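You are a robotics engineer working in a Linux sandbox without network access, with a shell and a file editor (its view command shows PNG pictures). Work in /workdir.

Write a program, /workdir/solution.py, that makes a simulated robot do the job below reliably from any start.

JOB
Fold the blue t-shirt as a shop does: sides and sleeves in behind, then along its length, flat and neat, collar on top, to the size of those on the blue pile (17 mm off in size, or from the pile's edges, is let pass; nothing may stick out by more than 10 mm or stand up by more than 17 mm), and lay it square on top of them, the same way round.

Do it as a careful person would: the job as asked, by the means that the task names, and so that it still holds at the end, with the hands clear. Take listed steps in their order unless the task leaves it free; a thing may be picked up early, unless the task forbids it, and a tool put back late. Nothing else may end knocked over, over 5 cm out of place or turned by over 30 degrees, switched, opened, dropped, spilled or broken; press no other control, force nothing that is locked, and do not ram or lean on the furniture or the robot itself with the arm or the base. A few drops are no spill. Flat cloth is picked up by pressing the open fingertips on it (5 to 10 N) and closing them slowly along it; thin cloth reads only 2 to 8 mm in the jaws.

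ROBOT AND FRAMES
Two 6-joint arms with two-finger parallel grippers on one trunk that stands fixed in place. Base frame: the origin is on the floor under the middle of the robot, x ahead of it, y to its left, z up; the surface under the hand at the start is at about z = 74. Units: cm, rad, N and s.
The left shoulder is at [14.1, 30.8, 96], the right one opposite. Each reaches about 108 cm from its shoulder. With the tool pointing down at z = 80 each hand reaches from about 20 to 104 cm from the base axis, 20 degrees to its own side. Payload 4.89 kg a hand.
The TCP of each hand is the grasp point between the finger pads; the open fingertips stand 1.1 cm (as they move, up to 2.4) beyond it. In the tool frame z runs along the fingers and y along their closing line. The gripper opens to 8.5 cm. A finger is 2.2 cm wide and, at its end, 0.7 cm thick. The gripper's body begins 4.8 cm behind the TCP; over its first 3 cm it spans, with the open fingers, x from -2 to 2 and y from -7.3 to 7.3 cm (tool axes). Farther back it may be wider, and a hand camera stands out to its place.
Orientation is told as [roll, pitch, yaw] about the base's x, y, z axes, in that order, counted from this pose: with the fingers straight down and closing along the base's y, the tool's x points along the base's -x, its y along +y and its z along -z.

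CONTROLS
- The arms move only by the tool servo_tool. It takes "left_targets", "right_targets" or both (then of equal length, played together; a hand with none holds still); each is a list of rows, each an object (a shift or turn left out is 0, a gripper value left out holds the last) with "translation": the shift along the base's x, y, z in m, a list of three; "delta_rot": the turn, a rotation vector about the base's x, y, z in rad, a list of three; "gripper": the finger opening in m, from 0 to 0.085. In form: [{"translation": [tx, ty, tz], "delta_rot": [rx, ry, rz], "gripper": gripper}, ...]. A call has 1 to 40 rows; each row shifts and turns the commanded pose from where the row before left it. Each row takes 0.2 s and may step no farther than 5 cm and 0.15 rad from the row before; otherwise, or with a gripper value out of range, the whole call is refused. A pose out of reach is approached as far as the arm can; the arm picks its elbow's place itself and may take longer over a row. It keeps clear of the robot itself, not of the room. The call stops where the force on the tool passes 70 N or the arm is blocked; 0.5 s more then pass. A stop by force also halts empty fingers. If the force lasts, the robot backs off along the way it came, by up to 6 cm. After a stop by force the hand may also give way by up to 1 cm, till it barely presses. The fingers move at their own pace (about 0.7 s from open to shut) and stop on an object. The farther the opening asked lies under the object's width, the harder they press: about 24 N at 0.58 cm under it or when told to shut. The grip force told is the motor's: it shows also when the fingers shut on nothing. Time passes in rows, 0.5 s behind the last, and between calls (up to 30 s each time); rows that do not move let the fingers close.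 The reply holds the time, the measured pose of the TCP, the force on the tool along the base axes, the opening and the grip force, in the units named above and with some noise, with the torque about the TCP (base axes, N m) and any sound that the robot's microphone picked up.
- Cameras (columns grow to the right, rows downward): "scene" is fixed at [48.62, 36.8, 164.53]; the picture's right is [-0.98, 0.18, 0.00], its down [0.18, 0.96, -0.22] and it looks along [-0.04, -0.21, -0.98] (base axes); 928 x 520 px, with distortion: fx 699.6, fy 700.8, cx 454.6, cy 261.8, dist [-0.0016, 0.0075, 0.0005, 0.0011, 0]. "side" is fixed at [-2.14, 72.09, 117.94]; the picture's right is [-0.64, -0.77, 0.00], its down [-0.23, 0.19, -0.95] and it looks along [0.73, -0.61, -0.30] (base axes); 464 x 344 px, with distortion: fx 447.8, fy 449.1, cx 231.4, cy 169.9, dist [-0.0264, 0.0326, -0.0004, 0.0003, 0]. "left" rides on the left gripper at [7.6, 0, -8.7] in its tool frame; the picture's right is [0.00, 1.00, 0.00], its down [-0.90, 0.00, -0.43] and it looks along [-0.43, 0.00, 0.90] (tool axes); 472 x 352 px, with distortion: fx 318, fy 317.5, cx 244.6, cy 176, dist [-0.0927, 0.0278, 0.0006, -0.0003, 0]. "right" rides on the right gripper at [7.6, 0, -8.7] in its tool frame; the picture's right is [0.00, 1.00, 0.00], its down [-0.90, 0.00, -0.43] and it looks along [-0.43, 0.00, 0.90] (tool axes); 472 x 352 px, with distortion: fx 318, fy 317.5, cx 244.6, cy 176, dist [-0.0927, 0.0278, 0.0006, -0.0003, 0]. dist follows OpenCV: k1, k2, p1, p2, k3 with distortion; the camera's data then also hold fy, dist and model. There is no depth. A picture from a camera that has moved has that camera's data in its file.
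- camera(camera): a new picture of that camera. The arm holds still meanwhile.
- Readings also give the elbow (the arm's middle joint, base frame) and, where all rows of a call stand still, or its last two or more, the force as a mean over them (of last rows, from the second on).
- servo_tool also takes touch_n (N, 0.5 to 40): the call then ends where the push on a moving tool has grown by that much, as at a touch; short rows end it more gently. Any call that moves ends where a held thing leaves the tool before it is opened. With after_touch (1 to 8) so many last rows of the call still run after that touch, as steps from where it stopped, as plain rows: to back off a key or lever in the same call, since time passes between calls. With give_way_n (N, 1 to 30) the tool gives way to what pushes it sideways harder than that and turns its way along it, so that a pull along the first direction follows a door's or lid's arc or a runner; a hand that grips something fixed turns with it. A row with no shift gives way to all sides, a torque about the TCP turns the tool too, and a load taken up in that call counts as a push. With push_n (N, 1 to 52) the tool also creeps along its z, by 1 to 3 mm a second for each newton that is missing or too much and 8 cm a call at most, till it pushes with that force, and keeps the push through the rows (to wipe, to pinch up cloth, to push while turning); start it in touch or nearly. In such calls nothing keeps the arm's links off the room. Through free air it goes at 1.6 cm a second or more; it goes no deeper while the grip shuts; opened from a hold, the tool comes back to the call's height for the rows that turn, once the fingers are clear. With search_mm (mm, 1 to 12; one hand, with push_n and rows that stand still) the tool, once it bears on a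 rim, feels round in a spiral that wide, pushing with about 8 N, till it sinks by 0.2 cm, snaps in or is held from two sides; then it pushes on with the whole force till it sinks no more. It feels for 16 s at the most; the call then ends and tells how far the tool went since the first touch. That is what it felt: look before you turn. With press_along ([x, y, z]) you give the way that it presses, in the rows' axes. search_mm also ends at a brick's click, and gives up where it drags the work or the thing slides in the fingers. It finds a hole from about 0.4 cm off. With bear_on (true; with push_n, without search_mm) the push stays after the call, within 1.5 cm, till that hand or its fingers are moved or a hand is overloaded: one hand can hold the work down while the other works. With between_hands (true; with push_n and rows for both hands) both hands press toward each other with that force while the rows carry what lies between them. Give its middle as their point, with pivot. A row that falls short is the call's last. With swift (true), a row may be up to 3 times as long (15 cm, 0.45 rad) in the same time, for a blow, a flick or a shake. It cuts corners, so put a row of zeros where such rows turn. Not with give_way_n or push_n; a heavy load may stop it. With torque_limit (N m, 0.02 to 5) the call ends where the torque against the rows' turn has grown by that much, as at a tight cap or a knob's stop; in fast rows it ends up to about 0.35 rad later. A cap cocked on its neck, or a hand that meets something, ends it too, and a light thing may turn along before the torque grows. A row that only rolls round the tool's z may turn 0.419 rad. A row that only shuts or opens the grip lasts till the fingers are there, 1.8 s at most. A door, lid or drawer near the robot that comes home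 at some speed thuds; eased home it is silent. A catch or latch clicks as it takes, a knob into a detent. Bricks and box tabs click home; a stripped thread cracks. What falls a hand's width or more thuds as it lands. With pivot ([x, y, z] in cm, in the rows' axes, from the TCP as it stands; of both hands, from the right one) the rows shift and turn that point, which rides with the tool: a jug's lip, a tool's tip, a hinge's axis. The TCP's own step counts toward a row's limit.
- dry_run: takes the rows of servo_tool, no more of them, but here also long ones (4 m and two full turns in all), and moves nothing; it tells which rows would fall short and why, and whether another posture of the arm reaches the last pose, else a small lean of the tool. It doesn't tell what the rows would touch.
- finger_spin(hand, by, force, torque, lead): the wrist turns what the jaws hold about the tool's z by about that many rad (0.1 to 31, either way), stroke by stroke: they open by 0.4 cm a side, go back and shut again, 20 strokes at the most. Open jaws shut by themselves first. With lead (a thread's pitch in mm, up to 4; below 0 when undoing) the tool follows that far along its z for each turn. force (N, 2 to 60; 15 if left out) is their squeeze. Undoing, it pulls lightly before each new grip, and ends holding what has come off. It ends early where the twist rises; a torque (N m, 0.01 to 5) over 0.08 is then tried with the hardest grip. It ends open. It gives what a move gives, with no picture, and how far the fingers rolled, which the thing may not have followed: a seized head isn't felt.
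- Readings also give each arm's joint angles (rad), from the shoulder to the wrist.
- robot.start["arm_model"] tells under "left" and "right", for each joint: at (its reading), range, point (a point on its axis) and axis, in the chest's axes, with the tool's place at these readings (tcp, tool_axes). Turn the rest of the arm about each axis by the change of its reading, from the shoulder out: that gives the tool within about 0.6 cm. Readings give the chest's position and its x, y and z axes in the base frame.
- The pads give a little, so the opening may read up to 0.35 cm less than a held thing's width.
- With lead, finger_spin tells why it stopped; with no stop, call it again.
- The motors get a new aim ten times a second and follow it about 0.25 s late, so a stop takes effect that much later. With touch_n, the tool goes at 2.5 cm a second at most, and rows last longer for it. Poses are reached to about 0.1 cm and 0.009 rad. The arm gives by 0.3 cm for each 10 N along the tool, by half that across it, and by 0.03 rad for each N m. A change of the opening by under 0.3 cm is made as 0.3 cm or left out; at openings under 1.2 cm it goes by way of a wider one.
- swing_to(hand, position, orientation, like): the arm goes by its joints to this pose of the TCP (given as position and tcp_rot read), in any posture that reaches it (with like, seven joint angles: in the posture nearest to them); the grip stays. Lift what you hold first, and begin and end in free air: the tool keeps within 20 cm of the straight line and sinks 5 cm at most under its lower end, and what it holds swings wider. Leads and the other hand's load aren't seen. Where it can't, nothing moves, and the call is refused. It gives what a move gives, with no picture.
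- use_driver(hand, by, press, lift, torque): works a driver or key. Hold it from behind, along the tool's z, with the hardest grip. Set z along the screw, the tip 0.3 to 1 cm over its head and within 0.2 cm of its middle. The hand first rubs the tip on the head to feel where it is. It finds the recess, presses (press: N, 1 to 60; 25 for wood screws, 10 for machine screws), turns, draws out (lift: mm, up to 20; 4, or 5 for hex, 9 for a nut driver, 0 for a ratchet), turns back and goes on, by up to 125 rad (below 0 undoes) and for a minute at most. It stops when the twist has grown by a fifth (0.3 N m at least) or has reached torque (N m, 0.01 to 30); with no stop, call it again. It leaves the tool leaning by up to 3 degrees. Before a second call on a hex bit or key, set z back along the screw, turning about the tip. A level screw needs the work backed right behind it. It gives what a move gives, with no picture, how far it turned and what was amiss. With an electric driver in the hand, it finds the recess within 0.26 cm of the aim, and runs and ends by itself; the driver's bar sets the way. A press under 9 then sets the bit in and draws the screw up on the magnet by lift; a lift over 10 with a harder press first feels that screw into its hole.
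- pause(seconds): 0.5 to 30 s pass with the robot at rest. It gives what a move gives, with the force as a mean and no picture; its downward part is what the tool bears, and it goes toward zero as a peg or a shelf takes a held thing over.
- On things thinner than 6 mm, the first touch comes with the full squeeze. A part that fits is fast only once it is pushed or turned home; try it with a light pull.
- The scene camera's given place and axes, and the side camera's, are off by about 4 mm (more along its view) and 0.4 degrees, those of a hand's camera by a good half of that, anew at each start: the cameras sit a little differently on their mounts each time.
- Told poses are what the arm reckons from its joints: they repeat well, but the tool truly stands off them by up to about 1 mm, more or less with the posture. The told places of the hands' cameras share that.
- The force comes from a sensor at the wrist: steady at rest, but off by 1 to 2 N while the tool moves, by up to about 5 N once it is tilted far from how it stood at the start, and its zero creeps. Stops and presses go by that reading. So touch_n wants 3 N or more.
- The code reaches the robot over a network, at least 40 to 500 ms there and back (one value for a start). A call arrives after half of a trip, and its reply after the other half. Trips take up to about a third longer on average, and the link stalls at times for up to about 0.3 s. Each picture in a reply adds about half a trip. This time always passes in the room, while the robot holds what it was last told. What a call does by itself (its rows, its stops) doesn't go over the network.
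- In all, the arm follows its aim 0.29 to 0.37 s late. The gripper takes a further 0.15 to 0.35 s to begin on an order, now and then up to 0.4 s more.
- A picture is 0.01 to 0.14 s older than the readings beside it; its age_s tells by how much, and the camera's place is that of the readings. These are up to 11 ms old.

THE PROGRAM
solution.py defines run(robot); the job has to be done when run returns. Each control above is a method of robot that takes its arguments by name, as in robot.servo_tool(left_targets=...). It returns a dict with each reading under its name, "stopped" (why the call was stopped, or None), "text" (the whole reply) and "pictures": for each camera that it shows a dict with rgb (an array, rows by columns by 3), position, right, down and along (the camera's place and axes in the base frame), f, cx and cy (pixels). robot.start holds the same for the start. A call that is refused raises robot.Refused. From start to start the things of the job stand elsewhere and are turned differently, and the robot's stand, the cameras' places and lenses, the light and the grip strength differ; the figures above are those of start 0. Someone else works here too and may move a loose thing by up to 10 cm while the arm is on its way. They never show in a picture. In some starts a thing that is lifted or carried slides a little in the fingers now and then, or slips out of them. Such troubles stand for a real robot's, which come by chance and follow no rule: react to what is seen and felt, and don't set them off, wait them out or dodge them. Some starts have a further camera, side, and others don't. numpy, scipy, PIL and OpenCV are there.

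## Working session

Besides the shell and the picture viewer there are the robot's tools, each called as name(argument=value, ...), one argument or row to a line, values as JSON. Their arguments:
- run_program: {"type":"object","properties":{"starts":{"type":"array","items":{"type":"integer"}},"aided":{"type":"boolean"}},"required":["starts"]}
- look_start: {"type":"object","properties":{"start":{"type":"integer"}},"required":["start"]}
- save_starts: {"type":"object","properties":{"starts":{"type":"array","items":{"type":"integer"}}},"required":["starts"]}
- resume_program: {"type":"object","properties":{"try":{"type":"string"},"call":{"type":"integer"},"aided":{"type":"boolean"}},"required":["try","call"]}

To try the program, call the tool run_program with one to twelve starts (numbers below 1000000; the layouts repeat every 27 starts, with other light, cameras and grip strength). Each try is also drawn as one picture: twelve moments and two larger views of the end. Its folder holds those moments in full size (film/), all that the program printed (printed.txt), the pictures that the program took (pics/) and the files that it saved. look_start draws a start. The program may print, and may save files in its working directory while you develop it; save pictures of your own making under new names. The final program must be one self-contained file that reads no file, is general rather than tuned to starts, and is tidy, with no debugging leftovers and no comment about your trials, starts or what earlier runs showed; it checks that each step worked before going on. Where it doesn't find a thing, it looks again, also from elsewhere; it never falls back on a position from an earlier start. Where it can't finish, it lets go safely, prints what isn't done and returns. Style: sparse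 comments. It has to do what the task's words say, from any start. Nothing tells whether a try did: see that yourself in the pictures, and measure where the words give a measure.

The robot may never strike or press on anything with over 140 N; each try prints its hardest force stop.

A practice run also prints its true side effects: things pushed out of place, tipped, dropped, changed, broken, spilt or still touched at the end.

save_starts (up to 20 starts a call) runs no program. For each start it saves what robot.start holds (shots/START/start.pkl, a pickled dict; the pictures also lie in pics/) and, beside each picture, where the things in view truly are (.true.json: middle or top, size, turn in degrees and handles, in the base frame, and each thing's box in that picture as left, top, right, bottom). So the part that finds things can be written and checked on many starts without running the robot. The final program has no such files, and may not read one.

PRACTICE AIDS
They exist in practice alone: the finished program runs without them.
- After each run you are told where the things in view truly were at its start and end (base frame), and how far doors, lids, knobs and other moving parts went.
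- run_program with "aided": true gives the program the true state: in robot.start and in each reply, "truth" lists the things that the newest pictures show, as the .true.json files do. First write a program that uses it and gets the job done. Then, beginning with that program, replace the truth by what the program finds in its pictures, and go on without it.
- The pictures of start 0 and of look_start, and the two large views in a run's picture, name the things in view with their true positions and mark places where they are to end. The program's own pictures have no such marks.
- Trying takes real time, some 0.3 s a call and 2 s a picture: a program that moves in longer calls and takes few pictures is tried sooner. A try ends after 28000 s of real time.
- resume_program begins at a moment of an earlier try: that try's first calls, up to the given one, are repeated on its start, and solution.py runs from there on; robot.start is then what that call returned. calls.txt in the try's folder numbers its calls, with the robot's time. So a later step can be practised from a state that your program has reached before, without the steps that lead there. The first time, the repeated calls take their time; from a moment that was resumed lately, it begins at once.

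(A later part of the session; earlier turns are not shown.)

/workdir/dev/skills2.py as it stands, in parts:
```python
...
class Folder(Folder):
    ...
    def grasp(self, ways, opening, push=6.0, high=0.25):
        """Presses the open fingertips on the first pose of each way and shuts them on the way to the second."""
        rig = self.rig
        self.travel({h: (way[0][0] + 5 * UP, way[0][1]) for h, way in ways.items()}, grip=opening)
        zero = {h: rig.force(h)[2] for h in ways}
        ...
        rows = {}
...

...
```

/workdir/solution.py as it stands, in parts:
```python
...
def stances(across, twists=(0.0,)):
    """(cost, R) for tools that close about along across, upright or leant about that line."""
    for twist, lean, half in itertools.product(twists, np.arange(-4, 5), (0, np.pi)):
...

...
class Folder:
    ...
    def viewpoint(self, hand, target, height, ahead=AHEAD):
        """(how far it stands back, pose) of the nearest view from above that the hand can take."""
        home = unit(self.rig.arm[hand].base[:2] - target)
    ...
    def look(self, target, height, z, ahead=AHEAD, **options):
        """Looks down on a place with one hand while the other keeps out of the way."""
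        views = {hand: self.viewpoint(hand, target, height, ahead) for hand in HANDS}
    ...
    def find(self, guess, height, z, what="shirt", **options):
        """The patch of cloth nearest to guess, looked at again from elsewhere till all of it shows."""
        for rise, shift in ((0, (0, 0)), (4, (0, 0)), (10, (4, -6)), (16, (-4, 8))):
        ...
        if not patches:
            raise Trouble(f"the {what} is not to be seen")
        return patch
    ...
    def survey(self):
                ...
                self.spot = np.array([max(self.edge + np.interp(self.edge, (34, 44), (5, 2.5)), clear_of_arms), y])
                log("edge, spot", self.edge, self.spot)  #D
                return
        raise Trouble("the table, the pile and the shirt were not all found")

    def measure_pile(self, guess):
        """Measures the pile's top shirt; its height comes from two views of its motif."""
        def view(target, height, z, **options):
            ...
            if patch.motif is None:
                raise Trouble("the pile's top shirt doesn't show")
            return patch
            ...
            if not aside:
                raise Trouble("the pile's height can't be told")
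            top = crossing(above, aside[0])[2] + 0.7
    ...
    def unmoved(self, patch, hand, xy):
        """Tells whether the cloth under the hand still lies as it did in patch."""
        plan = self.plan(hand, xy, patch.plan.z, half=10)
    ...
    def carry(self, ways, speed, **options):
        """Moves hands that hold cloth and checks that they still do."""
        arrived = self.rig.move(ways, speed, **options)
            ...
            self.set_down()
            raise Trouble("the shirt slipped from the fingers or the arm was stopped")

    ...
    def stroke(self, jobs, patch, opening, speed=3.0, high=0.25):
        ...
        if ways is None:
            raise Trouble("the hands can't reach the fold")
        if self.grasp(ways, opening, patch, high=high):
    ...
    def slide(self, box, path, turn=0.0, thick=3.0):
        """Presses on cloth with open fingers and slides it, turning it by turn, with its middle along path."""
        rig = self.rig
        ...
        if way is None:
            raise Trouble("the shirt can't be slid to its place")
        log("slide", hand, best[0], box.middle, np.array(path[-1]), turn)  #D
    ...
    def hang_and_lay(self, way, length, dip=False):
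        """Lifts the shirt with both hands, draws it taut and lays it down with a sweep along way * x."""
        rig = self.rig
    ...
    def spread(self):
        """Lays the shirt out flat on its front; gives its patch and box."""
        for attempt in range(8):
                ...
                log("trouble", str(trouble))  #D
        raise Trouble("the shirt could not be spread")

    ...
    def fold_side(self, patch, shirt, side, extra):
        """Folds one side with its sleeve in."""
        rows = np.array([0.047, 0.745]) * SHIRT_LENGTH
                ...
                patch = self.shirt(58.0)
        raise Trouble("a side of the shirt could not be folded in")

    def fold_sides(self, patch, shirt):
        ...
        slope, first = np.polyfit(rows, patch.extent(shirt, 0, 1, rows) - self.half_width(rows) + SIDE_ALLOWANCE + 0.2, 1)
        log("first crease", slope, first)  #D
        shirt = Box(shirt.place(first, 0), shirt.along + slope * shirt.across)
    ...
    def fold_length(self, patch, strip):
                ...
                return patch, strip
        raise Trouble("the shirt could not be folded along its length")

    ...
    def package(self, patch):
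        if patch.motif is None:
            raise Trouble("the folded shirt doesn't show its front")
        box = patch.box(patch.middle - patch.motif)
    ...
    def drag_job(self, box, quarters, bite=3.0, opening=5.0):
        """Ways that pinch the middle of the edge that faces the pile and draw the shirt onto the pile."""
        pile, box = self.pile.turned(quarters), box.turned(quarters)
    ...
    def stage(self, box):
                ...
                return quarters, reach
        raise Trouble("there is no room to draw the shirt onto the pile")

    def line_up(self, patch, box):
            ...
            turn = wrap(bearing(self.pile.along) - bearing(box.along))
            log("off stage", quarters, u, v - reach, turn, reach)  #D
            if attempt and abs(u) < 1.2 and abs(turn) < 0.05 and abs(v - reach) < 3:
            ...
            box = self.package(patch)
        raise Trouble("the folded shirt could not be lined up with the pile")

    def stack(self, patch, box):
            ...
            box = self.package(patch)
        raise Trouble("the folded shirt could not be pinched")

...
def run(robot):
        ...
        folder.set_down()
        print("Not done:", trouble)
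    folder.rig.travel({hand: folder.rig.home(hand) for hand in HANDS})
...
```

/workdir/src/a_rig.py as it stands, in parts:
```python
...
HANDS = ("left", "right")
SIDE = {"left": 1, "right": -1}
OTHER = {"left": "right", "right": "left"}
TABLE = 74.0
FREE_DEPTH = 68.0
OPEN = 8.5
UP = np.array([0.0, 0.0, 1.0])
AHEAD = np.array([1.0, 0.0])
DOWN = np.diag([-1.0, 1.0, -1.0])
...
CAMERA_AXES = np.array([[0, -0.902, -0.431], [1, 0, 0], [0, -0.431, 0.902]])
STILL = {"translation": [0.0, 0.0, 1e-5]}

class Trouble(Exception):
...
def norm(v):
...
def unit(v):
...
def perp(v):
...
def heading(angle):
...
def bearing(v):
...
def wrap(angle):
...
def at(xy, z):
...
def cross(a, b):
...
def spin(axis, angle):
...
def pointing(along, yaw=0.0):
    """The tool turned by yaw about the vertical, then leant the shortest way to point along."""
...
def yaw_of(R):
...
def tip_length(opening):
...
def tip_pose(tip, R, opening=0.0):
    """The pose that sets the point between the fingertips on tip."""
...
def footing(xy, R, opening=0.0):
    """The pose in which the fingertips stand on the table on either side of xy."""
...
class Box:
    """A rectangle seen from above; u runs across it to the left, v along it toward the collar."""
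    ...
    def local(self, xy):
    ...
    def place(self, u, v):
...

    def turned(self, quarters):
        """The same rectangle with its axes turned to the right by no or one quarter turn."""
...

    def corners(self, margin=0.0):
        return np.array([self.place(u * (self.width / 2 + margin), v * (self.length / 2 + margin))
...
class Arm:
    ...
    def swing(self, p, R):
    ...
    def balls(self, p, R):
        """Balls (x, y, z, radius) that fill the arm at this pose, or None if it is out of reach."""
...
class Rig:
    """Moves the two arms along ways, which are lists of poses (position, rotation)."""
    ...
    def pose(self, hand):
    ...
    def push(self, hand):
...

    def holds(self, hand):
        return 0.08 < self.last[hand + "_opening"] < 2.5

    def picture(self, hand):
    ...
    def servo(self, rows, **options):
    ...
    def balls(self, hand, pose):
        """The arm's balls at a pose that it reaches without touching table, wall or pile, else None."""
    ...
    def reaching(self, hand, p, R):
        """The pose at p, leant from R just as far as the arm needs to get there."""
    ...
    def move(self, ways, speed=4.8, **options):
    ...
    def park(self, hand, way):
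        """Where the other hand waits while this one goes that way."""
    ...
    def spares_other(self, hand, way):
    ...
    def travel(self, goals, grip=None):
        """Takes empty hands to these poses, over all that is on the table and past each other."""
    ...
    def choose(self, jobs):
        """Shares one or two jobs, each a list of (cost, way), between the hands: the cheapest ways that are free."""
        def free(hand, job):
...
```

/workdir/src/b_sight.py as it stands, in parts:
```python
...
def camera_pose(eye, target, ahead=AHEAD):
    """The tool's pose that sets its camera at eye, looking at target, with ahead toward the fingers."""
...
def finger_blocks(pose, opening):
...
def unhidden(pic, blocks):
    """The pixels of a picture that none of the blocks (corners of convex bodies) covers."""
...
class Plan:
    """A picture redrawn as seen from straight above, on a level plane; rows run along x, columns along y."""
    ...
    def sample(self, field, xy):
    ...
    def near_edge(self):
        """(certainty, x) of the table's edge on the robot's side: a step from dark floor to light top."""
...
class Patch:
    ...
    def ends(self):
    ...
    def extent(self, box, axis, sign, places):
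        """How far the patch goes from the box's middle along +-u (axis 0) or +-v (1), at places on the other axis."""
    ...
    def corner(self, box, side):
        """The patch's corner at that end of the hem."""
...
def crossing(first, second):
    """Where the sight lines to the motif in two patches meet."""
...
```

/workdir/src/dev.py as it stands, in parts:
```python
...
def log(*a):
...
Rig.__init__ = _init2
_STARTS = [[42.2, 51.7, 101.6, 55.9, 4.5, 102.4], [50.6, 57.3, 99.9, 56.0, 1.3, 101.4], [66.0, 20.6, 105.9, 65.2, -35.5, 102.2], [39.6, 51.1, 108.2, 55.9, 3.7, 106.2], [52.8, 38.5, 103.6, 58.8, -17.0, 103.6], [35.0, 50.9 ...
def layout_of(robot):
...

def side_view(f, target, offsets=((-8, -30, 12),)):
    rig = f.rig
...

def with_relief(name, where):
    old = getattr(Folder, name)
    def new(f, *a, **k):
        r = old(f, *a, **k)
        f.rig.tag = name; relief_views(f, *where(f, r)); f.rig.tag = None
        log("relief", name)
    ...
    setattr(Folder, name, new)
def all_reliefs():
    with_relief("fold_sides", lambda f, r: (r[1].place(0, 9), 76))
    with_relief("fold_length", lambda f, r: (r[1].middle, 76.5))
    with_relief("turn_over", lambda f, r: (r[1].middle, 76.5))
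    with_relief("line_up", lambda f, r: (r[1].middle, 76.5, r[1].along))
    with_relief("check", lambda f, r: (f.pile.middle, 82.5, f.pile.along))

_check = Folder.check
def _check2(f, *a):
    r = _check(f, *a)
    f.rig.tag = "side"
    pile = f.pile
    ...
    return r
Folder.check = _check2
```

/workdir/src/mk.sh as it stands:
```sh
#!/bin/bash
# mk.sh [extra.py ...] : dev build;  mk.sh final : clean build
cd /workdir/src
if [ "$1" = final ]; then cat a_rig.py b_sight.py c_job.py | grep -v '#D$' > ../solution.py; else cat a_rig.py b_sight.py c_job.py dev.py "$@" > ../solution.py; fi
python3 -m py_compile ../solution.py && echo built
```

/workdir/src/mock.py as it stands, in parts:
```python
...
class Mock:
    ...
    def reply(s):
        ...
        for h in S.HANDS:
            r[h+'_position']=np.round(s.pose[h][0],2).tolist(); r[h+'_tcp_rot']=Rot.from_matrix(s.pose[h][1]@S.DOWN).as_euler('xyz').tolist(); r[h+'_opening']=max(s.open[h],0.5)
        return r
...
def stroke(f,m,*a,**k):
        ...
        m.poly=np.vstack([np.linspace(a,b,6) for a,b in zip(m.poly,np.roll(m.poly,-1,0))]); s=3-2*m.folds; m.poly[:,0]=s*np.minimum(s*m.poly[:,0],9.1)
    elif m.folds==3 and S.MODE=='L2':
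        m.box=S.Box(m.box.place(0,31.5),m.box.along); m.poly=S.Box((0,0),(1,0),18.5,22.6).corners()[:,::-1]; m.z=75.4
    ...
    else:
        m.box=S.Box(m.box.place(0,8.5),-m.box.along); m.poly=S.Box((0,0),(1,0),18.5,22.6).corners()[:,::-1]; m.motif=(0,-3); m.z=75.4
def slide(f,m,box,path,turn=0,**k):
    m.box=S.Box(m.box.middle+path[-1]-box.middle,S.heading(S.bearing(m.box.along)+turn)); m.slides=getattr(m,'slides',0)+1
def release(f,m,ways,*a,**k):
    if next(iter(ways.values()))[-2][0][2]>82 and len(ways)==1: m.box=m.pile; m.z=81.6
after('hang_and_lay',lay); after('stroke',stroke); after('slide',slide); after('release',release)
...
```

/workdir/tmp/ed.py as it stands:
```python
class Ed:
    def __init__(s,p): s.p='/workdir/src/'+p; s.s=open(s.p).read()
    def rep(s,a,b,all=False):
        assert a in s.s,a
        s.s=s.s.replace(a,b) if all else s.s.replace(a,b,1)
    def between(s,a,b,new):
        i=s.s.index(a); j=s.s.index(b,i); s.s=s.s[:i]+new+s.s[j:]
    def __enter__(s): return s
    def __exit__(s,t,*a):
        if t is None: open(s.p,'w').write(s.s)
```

View /workdir/tmp/s1.png

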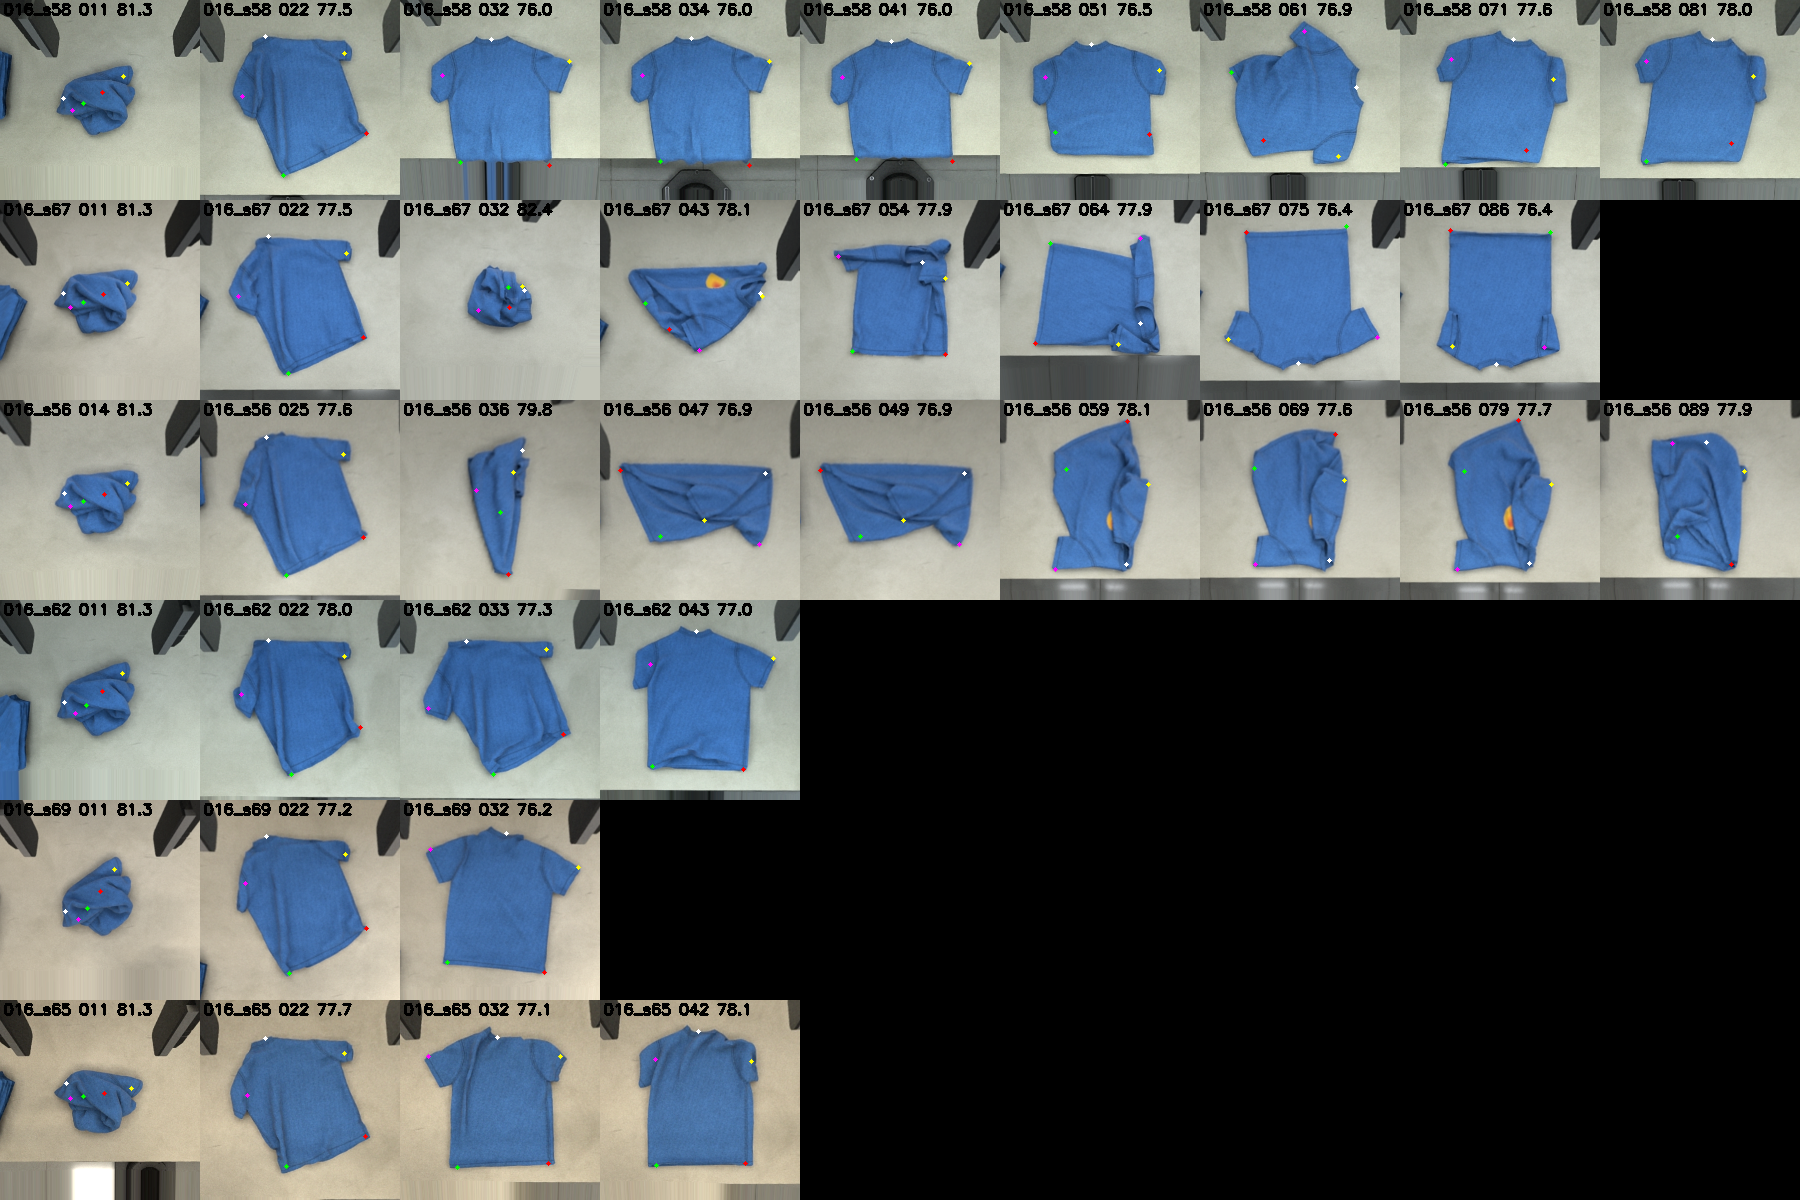

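```bash
cd /workdir/src; cp c_job.py ../dev/c_job_016.py; cat > c_job.py <<'E'


SHIRT_LENGTH = 42.5
HEM_WIDTH = 30.8
SIDE_ALLOWANCE = -0.5
TAPER = 1.0
LENGTH_ALLOWANCE = 1.6
SIDE_FOLD = dict(bite=1.8, opening=2.8, scoop=0.1)
SIDE_WIPE = (1.35, 1.9)
LENGTH_FOLD = dict(bite=4.0, opening=5.2, scoop=0.15, wipe=2.2)
DRAG = dict(bite=3.5, opening=5.5, tilt=0.5, offset=-0.5, height=6.2, lag=1.1)
DRIFT = 0.35
UNWIND = 0.3


def stances(across, twists=(0.0,)):
    """(cost, R) for tools that close about along across, upright or leant about that line."""
    for twist, lean, half in itertools.product(twists, np.arange(-4, 5), (0, np.pi)):
        yaw = wrap(bearing(across) - np.pi / 2 + twist + half)
        yield abs(twist) + 0.25 * abs(lean) + 0.08 * abs(yaw), spin(UP, yaw) @ DOWN @ spin([0, 1, 0], 0.16 * lean)


def pinch_job(xy, inward, opening, level=0.0):
    """Ways that pinch the cloth at xy, that far above the table, and lift it."""
    job = []
    for cost, R in stances(inward, (0, 0.3, -0.3, 0.6, -0.6, 0.9, -0.9, 1.25, -1.25, 1.57)):
        poses = footing(xy, R, opening), footing(xy, R), footing(xy, R)
        job.append((cost, [(p + (level + lift) * UP, R) for (p, _), lift in zip(poses, (0, 0, 7))]))
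    return job


def fold_job(edge, inward, beyond, drift, land, bite, opening, scoop, wipe):
    """Ways that pinch the cloth's edge, take it over a crease that far in and stroke it down."""
    grip, arm = edge + bite * inward, beyond - bite
    axis = cross(at(inward, 0), -UP)
    job = []
    for (cost, upright), last in itertools.product(stances(inward, (0, 0.25, -0.25, 0.5, -0.5)), (0.5, 0.2, -0.1)):
        closing = upright[:2, 1] * np.sign(upright[:2, 1] @ inward)
        R = spin(cross(at(closing, 0), UP), scoop) @ upright
        floor = TABLE + 1.1 * abs(upright[2, 0])
        way = [footing(grip - (opening / 2 - 1.5 * scoop) * closing, R, opening), footing(grip - 0.15 * closing, R)]
        for s in np.linspace(0, 1, 7)[1:]:
            cos = np.cos(np.pi * s)
            xy = grip + arm * (1 - cos * (0.75 + 0.25 * abs(cos))) * inward + min(2 * s, 1) * drift
            way.append(tip_pose(at(xy, floor + 0.8 * arm * np.sin(np.pi * s) + land * s), spin(axis, s * (last + scoop)) @ R))
        R = spin(axis, min(last, 0)) @ upright
        way += [tip_pose(at(xy + d * inward, floor + z), R) for d, z in ((0, wipe), (bite + 1.5, wipe), (bite + 2.5, 6))]
        job.append((cost + 2 * (0.5 - last), way))
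    return job


def lies_flat(patch, shirt):
    shoulders = patch.extent(shirt, 1, 1, [-12, -7.5, -4, 4, 7.5, 12]) / SHIRT_LENGTH
    sleeves = [patch.extent(shirt, 0, side, np.arange(26, 34)).max() for side in (1, -1)]
    log("flat?", shirt.width, shirt.length, shoulders, np.array(sleeves), patch.area)  #D
    return (patch.motif is None and abs(shirt.along[0]) > 0.9 and abs(shirt.width - HEM_WIDTH) < 1.5
            and min(sleeves) > 0.4 * SHIRT_LENGTH and (shoulders > [0.85, 0.89, 0.94, 0.94, 0.89, 0.85]).all())


def loose_corners(patch, trail):
    """Two corners of a shirt that was laid down trailing that way, at the end that hung free."""
    tips = patch.tips()
    for angles in ((0.8, -0.8), (0, 1.75)) if trail is not None else ():
        corners = [tips[(tips @ heading(bearing(trail) + angle)).argmax()] for angle in angles]
        if norm(corners[0] - corners[1]) > 20:
            return corners
    return patch.ends()


class Folder:
    def __init__(self, robot):
        self.rig = Rig(robot)
        self.edge = self.pile = self.spot = self.seen_at = self.trail = None
        self.plain = {}

    # Looking

    def plan(self, hand, middle, z, hide_pile=True, pic=None, **size):
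        rig = self.rig
        pic = pic or rig.picture(hand)
        blocks = finger_blocks(rig.pose(hand), rig.last[hand + "_opening"])
        if hide_pile and self.pile:
            blocks.append(np.array([at(xy, h) for xy in self.pile.corners(1.2) for h in (TABLE, self.pile.top)]))
        plan = Plan(pic, unhidden(pic, blocks), middle, z, self.plain.get(hand), **size)
        self.plain[hand] = plan.plain
        return plan

    def viewpoint(self, hand, target, height, ahead=AHEAD):
        """(how far it stands back, pose) of the nearest view from above that the hand can take."""
        home = unit(self.rig.arm[hand].base[:2] - target)
        for back in sorted(np.arange(-20, 70, 2.0), key=abs):
            p, R = camera_pose(at(target + back * home, TABLE + height), at(target + 0.12 * height * ahead, TABLE), ahead)
            if all(self.rig.balls(hand, (p + d * at(-home, 1), R)) is not None for d in (-1, 1)):
                return abs(back), (p, R)
        return np.inf, self.rig.home(hand)

    def look(self, target, height, z, ahead=AHEAD, **options):
        """Looks down on a place with one hand while the other keeps out of the way."""
        views = {hand: self.viewpoint(hand, target, height, ahead) for hand in HANDS}
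        hand = min(HANDS, key=lambda h: views[h][0] - 0.1 * SIDE[h] * (target[1] + 12))
        self.rig.travel({hand: views[hand][1], OTHER[hand]: self.rig.home(OTHER[hand], target[1])}, grip=OPEN)
        return self.plan(hand, target, z, **options)

    def find(self, guess, height, z, what="shirt", **options):
        """The patch of cloth nearest to guess, looked at again from elsewhere till all of it shows."""
        for rise, shift in ((0, (0, 0)), (4, (0, 0)), (10, (4, -6)), (16, (-4, 8))):
            patches = self.look(guess + shift, min(height + rise, 72), z, **options).patches()
            if patches:
                patch = min(patches, key=lambda p: norm(p.middle - guess))
                if patch.whole:
                    return patch
                guess = patch.middle
        if not patches:
            raise Trouble(f"the {what} is not to be seen")
        return patch

    def shirt(self, height=62.0, z=0.4):
        patch = self.find(self.seen_at, height, TABLE + z)
        self.seen_at = patch.middle
        return patch

    def survey(self):
        """Finds the table's near edge, the pile and the loose shirt, and picks the spot to work on."""
        things, edges = [], []
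        for out, left, right in ((0, 50, -10), (34, 50, -10), (22, 85, 20), (22, 5, -60)):
            x = max(38.0, self.edge + out) if self.edge else 38.0 + out / 2
            places = {"left": np.array([x, left]), "right": np.array([x, right])}
            self.rig.travel({hand: self.viewpoint(hand, places[hand], 62.0)[1] for hand in HANDS}, grip=OPEN)
            for hand in HANDS:
                pic = self.rig.picture(hand)
                edges.append(self.plan(hand, places[hand] + [12, 0], TABLE, pic=pic, half=48, cell=0.4).near_edge())
                things += self.plan(hand, places[hand] + [12, 0], TABLE + 4, pic=pic, half=56, cell=0.3).patches()
            log("survey", np.array(edges), [(np.round(t.middle).tolist(), int(t.area), bool(t.whole), t.motif is not None, round(float(t.squareness), 2)) for t in things])  #D
            if max(edges)[0] > 0.1:
                self.edge = max(edges)[1]
                self.rig.wall = self.edge + FREE_DEPTH
            pile = max((t for t in things if t.motif is not None), key=lambda t: t.squareness + t.whole, default=None)
            loose = [t for t in things if pile and norm(t.middle - pile.middle) > 17]
            if self.edge and loose:
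                self.seen_at = max(loose, key=lambda t: t.area).middle
                self.measure_pile(pile.middle)
                y = min(0.0, self.pile.corners()[:, 1].min() - 29)
                clear_of_arms = 18 + np.sqrt(max(29 ** 2 - max(30 - abs(y), 0) ** 2, 16 ** 2))
                self.spot = np.array([max(np.clip(46, self.edge + 2.5, self.edge + 9), clear_of_arms), y])
                log("edge, spot", self.edge, self.spot)  #D
                return
        raise Trouble("the table, the pile and the shirt were not all found")

    def measure_pile(self, guess):
        """Measures the pile's top shirt; its height comes from two views of its motif."""
        def view(target, height, z, **options):
            patch = self.find(target, height, z, "pile", hide_pile=False, **options)
            if patch.motif is None:
                raise Trouble("the pile's top shirt doesn't show")
            return patch

        if self.pile is None:
            aside = self.look(guess + [0, -16], 50.0, TABLE + 5, hide_pile=False).patches()
            above = view(guess, 50.0, TABLE + 5)
            aside = [p for p in aside if p.motif is not None and norm(p.motif - above.motif) < 6]
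            if not aside:
                raise Trouble("the pile's height can't be told")
            top = crossing(above, aside[0])[2] + 0.7
            box = above.box(above.middle - above.motif)
        else:
            top, box = self.pile.top, self.pile
        for _ in range(3):
            patch = view(box.middle, top - TABLE + 34, top - 1.7, ahead=box.along if box.along[0] > 0 else -box.along)
            before, box = box, patch.box(patch.middle - patch.motif)
            if norm(box.middle - before.middle) < 3:
                break
        box.top = top
        self.pile = box
        self.rig.pile = Box(box.middle, box.along, box.width + 1.5, box.length + 1.5, top)
        log("pile", box.middle, np.degrees(bearing(box.along)), box.width, box.length, top, box.local(patch.motif))  #D

    def unmoved(self, patch, hand, xy):
        """Tells whether the cloth under the hand still lies as it did in patch."""
        plan = self.plan(hand, xy, patch.plan.z, half=10)
        near = plan.seen & (norm(plan.xy - xy) < 5.5)
        changed = (plan.cloth != (patch.plan.sample(patch.mask, plan.xy) > 0.5))[near]
        log("changed", float(changed.mean()) if changed.size else None, changed.size)  #D
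        return changed.sum() <= 0.3 * changed.size

    # Handling

    def grasp(self, ways, opening, patch=None, push=6.5, least=0.08):
        """Presses the open fingertips on the first pose of each way and shuts them on the way to the second."""
        rig = self.rig
        others = {OTHER[h]: rig.park(h, way) for h, way in ways.items()}
        rig.travel({**others, **{h: (way[0][0] + 6 * UP, way[0][1]) for h, way in ways.items()}}, grip=opening)
        hand, way = next(iter(ways.items()))
        if patch and not self.unmoved(patch, hand, way[1][0][:2]):
            return norm(self.shirt().middle - patch.middle) < 1.2 and self.grasp(ways, opening, None, push, least)
        zero = {h: rig.push(h) for h in ways}
        rig.move({h: [(way[0][0] + d * UP, way[0][1]) for d in (1.0, 0.12)] for h, way in ways.items()}, speed=2.5)
        widths = np.linspace(opening, 0, 6)
        rows = {}
        for h, ((p, R), (q, _), *_) in ways.items():
            down = np.clip(0.035 * (push - rig.push(h) + zero[h]), -0.8, 0.25)
            tips = np.linspace(p + tip_length(opening) * R[:, 2], q + tip_length(0) * R[:, 2], 6)
            shifts = np.diff(tips - tip_length(widths)[:, None] * R[:, 2], axis=0) + 1e-3 * UP
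            rows[h] = [{"translation": [0, 0, -down / 100]},
                       *({"translation": (d / 100).tolist(), "gripper": w / 100} for d, w in zip(shifts, widths[1:])), STILL]
        rig.servo(rows)
        if all(rig.holds(h, least) for h in ways):
            return True
        self.let_go(ways, opening)
        return False

    def let_go(self, hands, opening=4.0):
        poses = {h: self.rig.pose(h) for h in hands}
        self.rig.move({h: [(p + d * UP, R) for d in (0.1, 0.2, 0.3, 0.4, 6)] for h, (p, R) in poses.items()}, grip=opening)

    def set_down(self):
        """Lowers what the hands still hold, drawing it out along the table, and lets it go."""
        rig = self.rig
        poses = {h: rig.pose(h) for h in HANDS if rig.holds(h)}
        self.trail = None
        if poses:
            x, _, z = np.mean([p for p, _ in poses.values()], 0)
            drop = max(z - self.pile.top - 4, 0)
            sweep = np.clip(x + 0.8 * drop * np.sign(self.spot[0] + 21 - x), self.spot[0], max(x, self.spot[0] + 36)) - x
            rig.move({h: [rig.reaching(h, p + [sweep if drop else 0, 0, -drop], R)] for h, (p, R) in poses.items()})
            self.let_go(poses)

    def carry(self, ways, speed, **options):
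        """Moves hands that hold cloth and checks that they still do."""
        arrived = self.rig.move(ways, speed, **options)
        if not all(map(self.rig.holds, ways)) or not (arrived or "touch_n" in options):
            self.set_down()
            raise Trouble("the shirt slipped from the fingers or the arm was stopped")

    def release(self, ways, opening=3.0):
        """Opens the fingers and goes on through the last three poses of each way."""
        self.rig.move({h: [self.rig.pose(h)] * 3 + way[-3:] for h, way in ways.items()}, speed=1.5, grip=opening)

    def stroke(self, jobs, patch, opening, speed):
        """Makes a fold; tells whether the cloth was there to be pinched."""
        ways = self.rig.choose(jobs)
        if ways is None:
            raise Trouble("the hands can't reach the fold")
        if not self.grasp(ways, opening, patch):
            return False
        self.carry({h: way[2:-3] for h, way in ways.items()}, speed)
        self.release(ways)
        return True

    def slide(self, box, path, turn=0.0, thick=3.0):
        """Presses on cloth with open fingers and slides it, turning it by turn, with its middle along path."""
        rig = self.rig
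        shares = np.cumsum(norm(np.diff([box.middle, *path], axis=0)) + 0.1)
        shares /= shares[-1]
        best = np.inf, None, None
        for hand, back, side, start in itertools.product(HANDS, (0, 3, 6), (0, 1), np.arange(-6, 7) * np.pi / 6):
            whole = turn - side * 2 * np.pi * np.sign(turn)
            over = UNWIND * np.clip(whole / 0.6, -1, 1)
            yaw = rig.arm[hand].swing(at(path[-1], 0), DOWN) + start - whole
            cost = 0.1 * back + 0.4 * abs(whole) + 0.03 * abs(start - whole / 2) - 0.004 * SIDE[hand] * path[-1][1]
            way = []
            for xy, turned in zip([box.middle, *path, path[-1]], [0, *(whole + over) * shares, whole]):
                p = at(xy - back * heading(bearing(box.along) + turned), TABLE + 2.2)
                if cost >= best[0] or abs(yaw + turned - rig.arm[hand].swing(p, DOWN)) > 2.8:
                    break
                p, R = rig.reaching(hand, p, spin(UP, yaw + turned) @ DOWN)
                if rig.balls(hand, (p, R)) is None:
                    break
                cost += np.arccos(min(-R[2, 2], 1)) / len(path) + 4 * abs(R[2, 1])
                way.append((p, R))
            if len(way) == len(path) + 2 and cost < best[0] and rig.spares_other(hand, way):
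                best = cost, hand, way
        _, hand, way = best
        if way is None:
            raise Trouble("the shirt can't be slid to its place")
        log("slide", hand, best[0], box.middle, np.array(path[-1]), turn)  #D
        p, R = way[0]
        rig.travel({hand: (at(p, TABLE + thick + 2), R), OTHER[hand]: rig.park(hand, way)}, grip=OPEN)
        rig.move({hand: [(at(p, TABLE + 0.5), R)]}, speed=0.4, touch_n=3)
        z = rig.pose(hand)[0][2]
        rig.move({hand: [(at(q, z), S) for q, S in way[1:-1] + way[-2:]]}, speed=3.0, push_n=4.0, press_along=[0, 0, -1])
        p, R = rig.pose(hand)
        rig.move({hand: [(p + 9 * UP, R)]})
        self.seen_at = np.array(path[-1])

    # Spreading

    def hang_and_lay(self, way, by_hem):
        """Lifts the shirt with both hands, draws it taut and lays it down with a sweep along way * x."""
        rig = self.rig
        held = {h: rig.pose(h) for h in HANDS}
        line = (held["left"][0] - held["right"][0])[:2]
        yaws = {h: np.clip(wrap(yaw_of(R) + np.pi / 2 - bearing(line)), -2.2, 2.2) for h, (_, R) in held.items()}
        near, y = self.spot
        length, widest = (SHIRT_LENGTH - 3.5, HEM_WIDTH + 0.4) if by_hem else (SHIRT_LENGTH - 4.5, 48)
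        end = near + (2 if way < 0 else length + 4)
        begin, top = end - way * (length + 9), TABLE + length + 5
        dip = by_hem and way < 0

        def both(x, z, span, lean=0.0):
            keys = {}
            for h in HANDS:
                for back in np.arange(0, 30):
                    p = np.array([x + back * np.sign(60 - x), y + SIDE[h] * span / 2, z])
                    keys[h] = rig.reaching(h, p, pointing([lean, 0, -1], yaws[h]))
                    if rig.balls(h, keys[h]) is not None:
                        break
            if abs(keys["left"][0][0] - keys["right"][0][0]) > 0.5:
                return both(max((key[0][0] for key in keys.values()), key=lambda k: abs(k - x)), z, span, lean)
            return keys

        def follow(*keys, speed=4.4, **options):
            self.carry({h: [key[h] for key in keys] for h in HANDS}, speed, **options)

        x = np.clip(near + 18 if dip else begin, 50, 78)
        follow({h: rig.reaching(h, p + 14 * UP, R) for h, (p, R) in held.items()}, both(x, top, norm(line)), speed=4.8)
        follow({h: (at([p[0], y + SIDE[h] * widest / 2], p[2]), R) for h in HANDS for p, R in [rig.pose(h)]}, speed=0.35, touch_n=3.5)
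        span = norm(rig.pose("left")[0] - rig.pose("right")[0]) - 0.8
        log("span", span, way, by_hem)  #D
        keys = [both(x + 4, top - 5, span), both(begin - 2, top - 25, span, -0.1)] if dip else []
        follow(*keys, both(begin, top, span), both(begin + way * 4, top - 5, span),
               both(begin + way * (0.55 * length + 4), top - 5 - length / 2, span, -way * 0.2),
               both(end - way * 4, TABLE + 5, span, -way * 0.5), both(end, TABLE + 3, span, -way * 0.5))
        if dip:
            keys = [both(end + way * d, TABLE + z, span) for d, z in ((-1.2, 3.2), (3, 3.2), (4, 9))]
            self.release({h: [key[h] for key in keys] for h in HANDS})
        else:
            rig.servo({h: [dict(STILL, gripper=0.035), STILL, STILL] for h in HANDS})
            rig.move({h: [key] for h, key in both(end + way * 3, TABLE + 9, span, -way * 0.5).items()})
        self.trail = -way * AHEAD

    def lay_by(self, patch, spots, by_hem=False):
        """Lays the shirt anew by two spots (place, way inward), front down if that shows; tells whether it did."""
        ways = self.rig.choose([pinch_job(xy, inward, 4.0) for xy, inward in spots])
        if ways is None:
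            self.shove(patch)
        if ways is None or not self.grasp(ways, 4.0, patch):
            return False
        left, right = (ways[h][1][0][:2] for h in HANDS)
        body_ahead = perp(left - right) @ (patch.middle - right) < 0
        self.seen_at = self.spot + [SHIRT_LENGTH / 2, 0]
        self.hang_and_lay(-1 if by_hem and body_ahead == (patch.motif is None) else 1, by_hem)
        return True

    def shove(self, patch):
        """Slides the shirt toward the middle of the spot."""
        way = self.spot + [SHIRT_LENGTH / 2, 0] - patch.middle
        self.slide(Box(patch.middle, AHEAD), [patch.middle + unit(way) * np.clip(norm(way), 7, 22)], thick=8)

    def spread(self, afresh):
        """Lays the shirt out flat on its front; gives its patch and box."""
        by_hem = 0
        for attempt in range(14):
            patch = self.shirt(50.0, 0.8) if attempt == 0 else self.shirt(64.0)
            hems = patch.hems() if patch.area > 0.35 * SHIRT_LENGTH ** 2 else []
            fit, hem = max(hems, key=lambda option: option[0] - 0.01 * abs(option[1].width - HEM_WIDTH), default=(0, None))
            log("spread", attempt, patch.area, np.array([e[0] for e in hems[:3]]), fit, patch.motif, patch.outline[:, 0].min() - self.edge)  #D
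            if fit > 0.86 and not (afresh and attempt == 0) and lies_flat(patch, patch.spread(hem)):
                return patch, patch.spread(hem)
            try:
                if patch.outline[:, 0].min() < self.edge + 0.4:
                    self.shove(patch)
                elif fit > 0.8 and by_hem < (3 if fit > 0.92 else 1):
                    spots = [(patch.corner(hem, side) - 1.9 * side * hem.across, hem.along) for side in (1, -1)]
                    by_hem += self.lay_by(patch, spots, True)
                elif self.lay_by(patch, [(tip + 0.7 * patch.inward(tip), patch.inward(tip)) for tip in loose_corners(patch, self.trail)]):
                    by_hem = 0
            except Trouble as trouble:
                log("trouble", str(trouble))  #D
                by_hem = 0
        raise Trouble("the shirt could not be spread")

    # Folding

    def half_width(self, v):
        return self.pile.width / 2 + SIDE_ALLOWANCE + TAPER * (v / SHIRT_LENGTH - 0.7)

    def fold_side(self, patch, shirt, side, extra):
        """Folds one side with its sleeve in."""
        rows = np.array([0.047, 0.745]) * SHIRT_LENGTH
        creases = self.half_width(rows) + extra
        inward = -side * shirt.across + TAPER / SHIRT_LENGTH * shirt.along
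        for attempt in range(5):
            beyond = patch.extent(shirt, 0, side, rows) - creases
            log("beyond", side, beyond)  #D
            if beyond.max() < 3:
                return patch
            grip = dict(SIDE_FOLD, wipe=SIDE_WIPE[side < 0])
            grip.update(bite=grip["bite"] + 0.4 * attempt, opening=grip["opening"] + 0.7 * attempt)
            jobs = [fold_job(shirt.place(side * (crease + b), v), inward, b, way * DRIFT * shirt.along, 1.3, **grip)
                    for v, crease, b, way in zip(rows, creases, beyond, (-1, 1)) if b >= 3]
            kept = patch.extent(shirt, 0, -side, rows), patch.extent(shirt, 1, -1, -side * 5)
            self.stroke(jobs, patch, grip["opening"], 3.0)
            self.seen_at = shirt.place(0, SHIRT_LENGTH / 2)
            patch = self.shirt(58.0)
            log("kept", patch.extent(shirt, 0, -side, rows) - kept[0], patch.extent(shirt, 1, -1, -side * 5) - kept[1])  #D
            if max(*abs(patch.extent(shirt, 0, -side, rows) - kept[0]), abs(patch.extent(shirt, 1, -1, -side * 5) - kept[1])) > 2.5:
                raise Trouble("the shirt didn't stay in its place while it was folded")
        raise Trouble("a side of the shirt could not be folded in")

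    def fold_sides(self, patch, shirt):
        patch = self.fold_side(patch, shirt, 1, 0.0)
        rows = np.linspace(0.07, 0.82, 30) * SHIRT_LENGTH
        slope, first = np.polyfit(rows, patch.extent(shirt, 0, 1, rows) - self.half_width(rows) + SIDE_ALLOWANCE + 0.2, 1)
        log("first crease", slope, first)  #D
        shirt = Box(shirt.place(first, 0), shirt.along + slope * shirt.across)
        patch = self.fold_side(patch, shirt, -1, -0.2)
        return patch, patch.box(shirt.along)

    def fold_length(self, patch, strip):
        """Folds the collar's half over the hem's."""
        for _ in range(4):
            log("strip", strip.middle, np.degrees(bearing(strip.along)), strip.width, strip.length)  #D
            crease = strip.length / 2 - self.pile.length - LENGTH_ALLOWANCE
            jobs = []
            for side in (1, -1):
                u = side * (min(patch.extent(strip, 0, side, strip.length / 2 - 6), strip.width / 2) - 1.8)
                v = patch.extent(strip, 1, 1, u)
                jobs.append(fold_job(strip.place(u, v), -strip.along, v - crease, side * DRIFT * strip.across, 2.2, **LENGTH_FOLD))
            if self.stroke(jobs, patch, LENGTH_FOLD["opening"], 4.0):
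                self.seen_at = strip.place(0, crease - self.pile.length / 2)
                return
            patch = self.shirt(58.0)
            strip = patch.box(strip.along)
        raise Trouble("the shirt could not be folded along its length")

    def folded(self):
        """Looks at the folded shirt and checks its size and shape; gives its patch and box."""
        patch = self.shirt(42.0, 1.4)
        if patch.motif is None:
            raise Trouble("the folded shirt doesn't show its front")
        box = patch.box(patch.middle - patch.motif)
        beyond = (abs(box.local(patch.outline)) - [box.width / 2, box.length / 2]).max()
        log("package", box.middle, np.degrees(bearing(box.along)), box.width, box.length, box.local(patch.motif), patch.squareness, beyond)  #D
        if max(abs(box.width - self.pile.width), abs(box.length - self.pile.length)) > 1.6 or beyond > 1.5:
            raise Trouble("the folded shirt isn't of the pile's size and shape")
        return patch, box

    # Stacking

    def drag_job(self, box):
        """Ways that pinch the middle of the edge that faces the pile and draw the shirt onto the pile."""
        pile, bite, opening, height = self.pile, DRAG["bite"], DRAG["opening"], DRAG["height"]
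        grip = box.place(box.width / 2 - bite, DRAG["offset"])
        end = pile.place(box.width / 2 - bite + DRAG["lag"], DRAG["offset"])
        there = unit(end - grip)
        tips = [at(grip + 0.5 * there, TABLE + 4), at(grip + 3.5 * there, pile.top + 2.3),
                at(grip + (3.5 + 0.8 * height) * there, pile.top + height), at(end - 0.55 * height * there, pile.top + height),
                at(end - 0.15 * height * there, pile.top + 0.9 + 0.35 * height), at(end, pile.top + 1.6)]
        job = []
        for tilt, side, lean in itertools.product(np.arange(0.2, 0.65, 0.1), (1, -1), np.arange(-3, 4) * 0.16):
            R, S = (pointing(at(lean * b.along - np.tan(t) * b.across, -1), bearing(b.across) + side * np.pi / 2)
                    for b, t in ((box, tilt), (pile, min(tilt, 0.35))))
            way = [footing(grip + (opening / 2 * np.cos(tilt) - 0.5) * box.across, R, opening), footing(grip + 0.3 * box.across, R)]
            way += [tip_pose(tip, R if i < 3 else S) for i, tip in enumerate(tips)]
            way += [(way[-1][0] + at(d * pile.across, z), S) for d, z in ((-0.45, 0.25), (-0.4, 0.4), (1.5, 6))]
            job.append((abs(tilt - DRAG["tilt"]) + abs(lean) + 0.02 * abs(yaw_of(R)), way))
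        return job

    def stage(self, box):
        """How far to the right of the pile's middle the shirt must lie for a hand to draw it onto the pile."""
        for reach in (self.pile.width + box.width) / 2 + np.arange(7, 14, 0.5):
            places = [Box(self.pile.place(d - reach, 0), self.pile.along, box.width, box.length) for d in (-0.8, 0.8)]
            if all(self.rig.choose([self.drag_job(place)]) for place in places):
                return reach
        raise Trouble("there is no room to draw the shirt onto the pile")

    def line_up(self):
        """Turns the folded shirt the pile's way round and slides it beside the pile; gives its patch, box and the way on."""
        patch, box = self.folded()
        for _ in range(6):
            pile, reach = self.pile, self.stage(box)
            u, v = pile.local(box.middle)
            turn = wrap(bearing(pile.along) - bearing(box.along))
            log("off stage", u + reach, v, turn, reach)  #D
            if abs(v) < 1.2 and abs(turn) < 0.05 and abs(u + reach) < 3:
                ways = self.rig.choose([self.drag_job(box)])
                if ways:
                    return patch, box, ways
            angle = np.arctan2(v, -u)
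            first = np.sign(angle) * max(abs(angle) - np.arccos(min(reach / np.hypot(u, v), 1)), 0)
            path = [pile.place(-reach * np.cos(a), reach * np.sin(a)) for a in np.linspace(first, 0, 1 + int(abs(first) / 0.2 + 0.8))]
            there = path[0] - box.middle
            if abs(turn) > 0.6:
                path, there = [], unit(there) * np.clip(norm(there) - 5, 0, 16)
            self.slide(box, [*np.linspace(box.middle, box.middle + there, 6)[1:], *path[1:]], turn)
            if path:
                self.measure_pile(pile.middle)
            patch, box = self.folded()
        raise Trouble("the folded shirt could not be lined up with the pile")

    def stack(self):
        for least in (0.55, 0.5, 0.45, 0.3):
            patch, box, ways = self.line_up()
            if self.grasp(ways, DRAG["opening"], patch, push=5.0, least=least):
                self.carry({h: way[2:-3] for h, way in ways.items()}, 2.5)
                self.release(ways, 3.5)
                if self.lies_square(box.local(patch.motif)):
                    return
                self.take_off()
                raise Trouble("the shirt didn't lie square on the pile")
        raise Trouble("the folded shirt could not be pinched")

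    def lies_square(self, motif):
        """Tells whether the shirt, whose motif lay at that place of its box, lies on the pile within its edges."""
        pile = self.pile
        patch = self.find(pile.middle, pile.top - TABLE + 36, pile.top + 1.4, hide_pile=False, ahead=pile.along)
        beyond = (abs(pile.local(patch.outline)) - [pile.width / 2, pile.length / 2]).max()
        box = patch.box(pile.along)  #D
        log("on pile", pile.local(box.middle), np.degrees(wrap(bearing(box.along) - bearing(pile.along))), box.width, box.length, patch.motif is not None and pile.local(patch.motif) - motif, beyond)  #D
        return patch.motif is not None and beyond < 2.2 and abs(pile.local(patch.motif) - motif).max() < 2.0

    def take_off(self):
        """Draws the shirt off the pile to the free part of the table."""
        pile = self.pile
        ways = self.rig.choose([pinch_job(pile.place(4 - pile.width / 2, 0), pile.across, 4.0, pile.top - TABLE + 0.5)])
        for _ in range(3):
            if ways and self.grasp(ways, 4.0):
                (hand, way), = ways.items()
                goal = pile.middle + 48 * unit(self.spot + [12, -10] - pile.middle)
                self.carry({hand: [way[2], self.rig.reaching(hand, at(goal, pile.top + 8), way[2][1])]}, 3.5)
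                self.set_down()
                self.seen_at = goal
                return self.measure_pile(pile.middle)
        raise Trouble("the shirt lies askew on the pile and can't be taken off")

    def work(self):
        self.survey()
        for attempt in range(4):
            try:
                patch, shirt = self.spread(afresh=attempt > 0)
                self.fold_length(*self.fold_sides(patch, shirt))
                return self.stack()
            except Trouble as trouble:
                log("again:", str(trouble))  #D
                self.set_down()
                if attempt == 3:
                    raise


def run(robot):
    folder = Folder(robot)
    try:
        folder.work()
    except (Trouble, robot.Refused) as trouble:
        folder.set_down()
        print("Not done:", trouble)
    folder.rig.travel({hand: folder.rig.home(hand) for hand in HANDS})
E
cd /workdir; python3 - <<'E'
import sys; sys.path.insert(0,'tmp')
from ed import Ed
with Ed('a_rig.py') as e:
    e.rep('''    def holds(self, hand):
        return 0.08 <''','''    def holds(self, hand, least=0.08):
        return least <''')
    e.between('    def turned(self, quarters):','    def corners(self','')
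with Ed('mock.py') as e:
    e.between("    elif m.folds==3 and S.MODE","    else:\n        m.box=S.Box(m.box.place(0,8.5)","")
    e.rep("max(s.open[h],0.5)","max(s.open[h],0.6)")
    e.rep("m.motif=(0,-3); m.z=75.4\ndef slide","m.motif=(0,-3); m.z=75.4\ndef slide")
    e.rep("m.box=m.pile; m.z=81.6","m.box=m.pile; m.z=81.6; m.motif=(0,-3.2)")
with Ed('dev.py') as e:
    e.between('_STARTS = ','def side_view','')
    e.between('def all_reliefs():','    f.rig.tag = "side"','''def all_reliefs():
    with_relief("fold_sides", lambda f, r: (r[1].place(0, 9), 76))
    with_relief("fold_length", lambda f, r: (f.seen_at, 76.5))
    with_relief("line_up", lambda f, r: (r[1].middle, 76.5, r[1].along))
    with_relief("lies_square", lambda f, r: (f.pile.middle, 82.5, f.pile.along), "check")

_check = Folder.lies_square
def _check2(f, *a):
    r = _check(f, *a)
''')
    e.rep('Folder.check = _check2','Folder.lies_square = _check2')
    e.rep('def with_relief(name, where):','def with_relief(name, where, tag=None):')
    e.rep('f.rig.tag = name;','f.rig.tag = tag or name;')
E
cat > src/v1.py <<'E'

_run = run
all_reliefs()
_survey = Folder.survey
def _survey2(f):
    _survey(f)
    key = min(VARIANTS, key=lambda k: norm(np.array(PILES[k]) - f.pile.middle))
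    for name, value in VARIANTS[key].items():
        if "." in name:
            a, b = name.split("."); globals()[a][b] = value
        else:
            globals()[name] = value
    log("layout", key, VARIANTS[key]); print("layout", key)
Folder.survey = _survey2
PILES = {0: (51.5,77.9), 2: (91,40), 3: (57.2,65.9), 4: (68.2,47.5), 6: (59.5,34.8), 8: (49.3,78.3), 9: (48,84.3), 11: (52.2,73.4), 13: (71.7,32.9), 15: (42.2,21.7), 23: (63.5,55.6), 25: (49.4,72.5)}
VARIANTS = {k: {} for k in PILES}
def run(robot):
    _run(robot)
    print("real", round(time.time() - _T0))
E
src/mk.sh v1.py && time python3 src/mock.py 0 2 13 15 9 26
```

```text
built
layout 0
real 5
0 t=225 calls 127 cpu 4 clear 2.8 slides 2
layout 2
real 9
2 t=220 calls 126 cpu 5 clear 2.0 slides 2 ('release', 43, 13, -100.0, [('l', [88.0, -7.0, 83.0], [0.3, 0.09, -0.95], 'reach')])
layout 13
real 17
13 t=322 calls 181 cpu 8 clear -3.4 slides 2 ('grasp', 29, 23, -0.7, [('l', [54.0, 3.0, 102.0], [0.12, -0.1, -0.99], ''), ('r', [76.0, 17.0, 88.0], [0.3, 0.14, -0.94], '')]) ('grasp', 37, 23, -0.4, [('l', [64.0, -28.0, 88.0], [0.52, 0.31, -0.8], ''), ('r', [92.0, -19.0, 92.0], [0.09, 0.15, -0.98], '')]) ('look', 43, 1, -1.3, [('l', [57.0, -13.0, 88.0], [0.55, 0.23, -0.8], ''), ('r', [84.0, 4.0, 88.0], [0.15, 0.06, -0.99], '')])
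layout 15
real 22
15 t=228 calls 129 cpu 5 clear 3.6 slides 2
layout 9
real 26
9 t=228 calls 129 cpu 4 clear 2.7 slides 2
layout 4
real 30
26 t=220 calls 125 cpu 5 clear 2.2 slides 2
real	0m31.005s
user	0m30.028s
sys	0m1.120s
```

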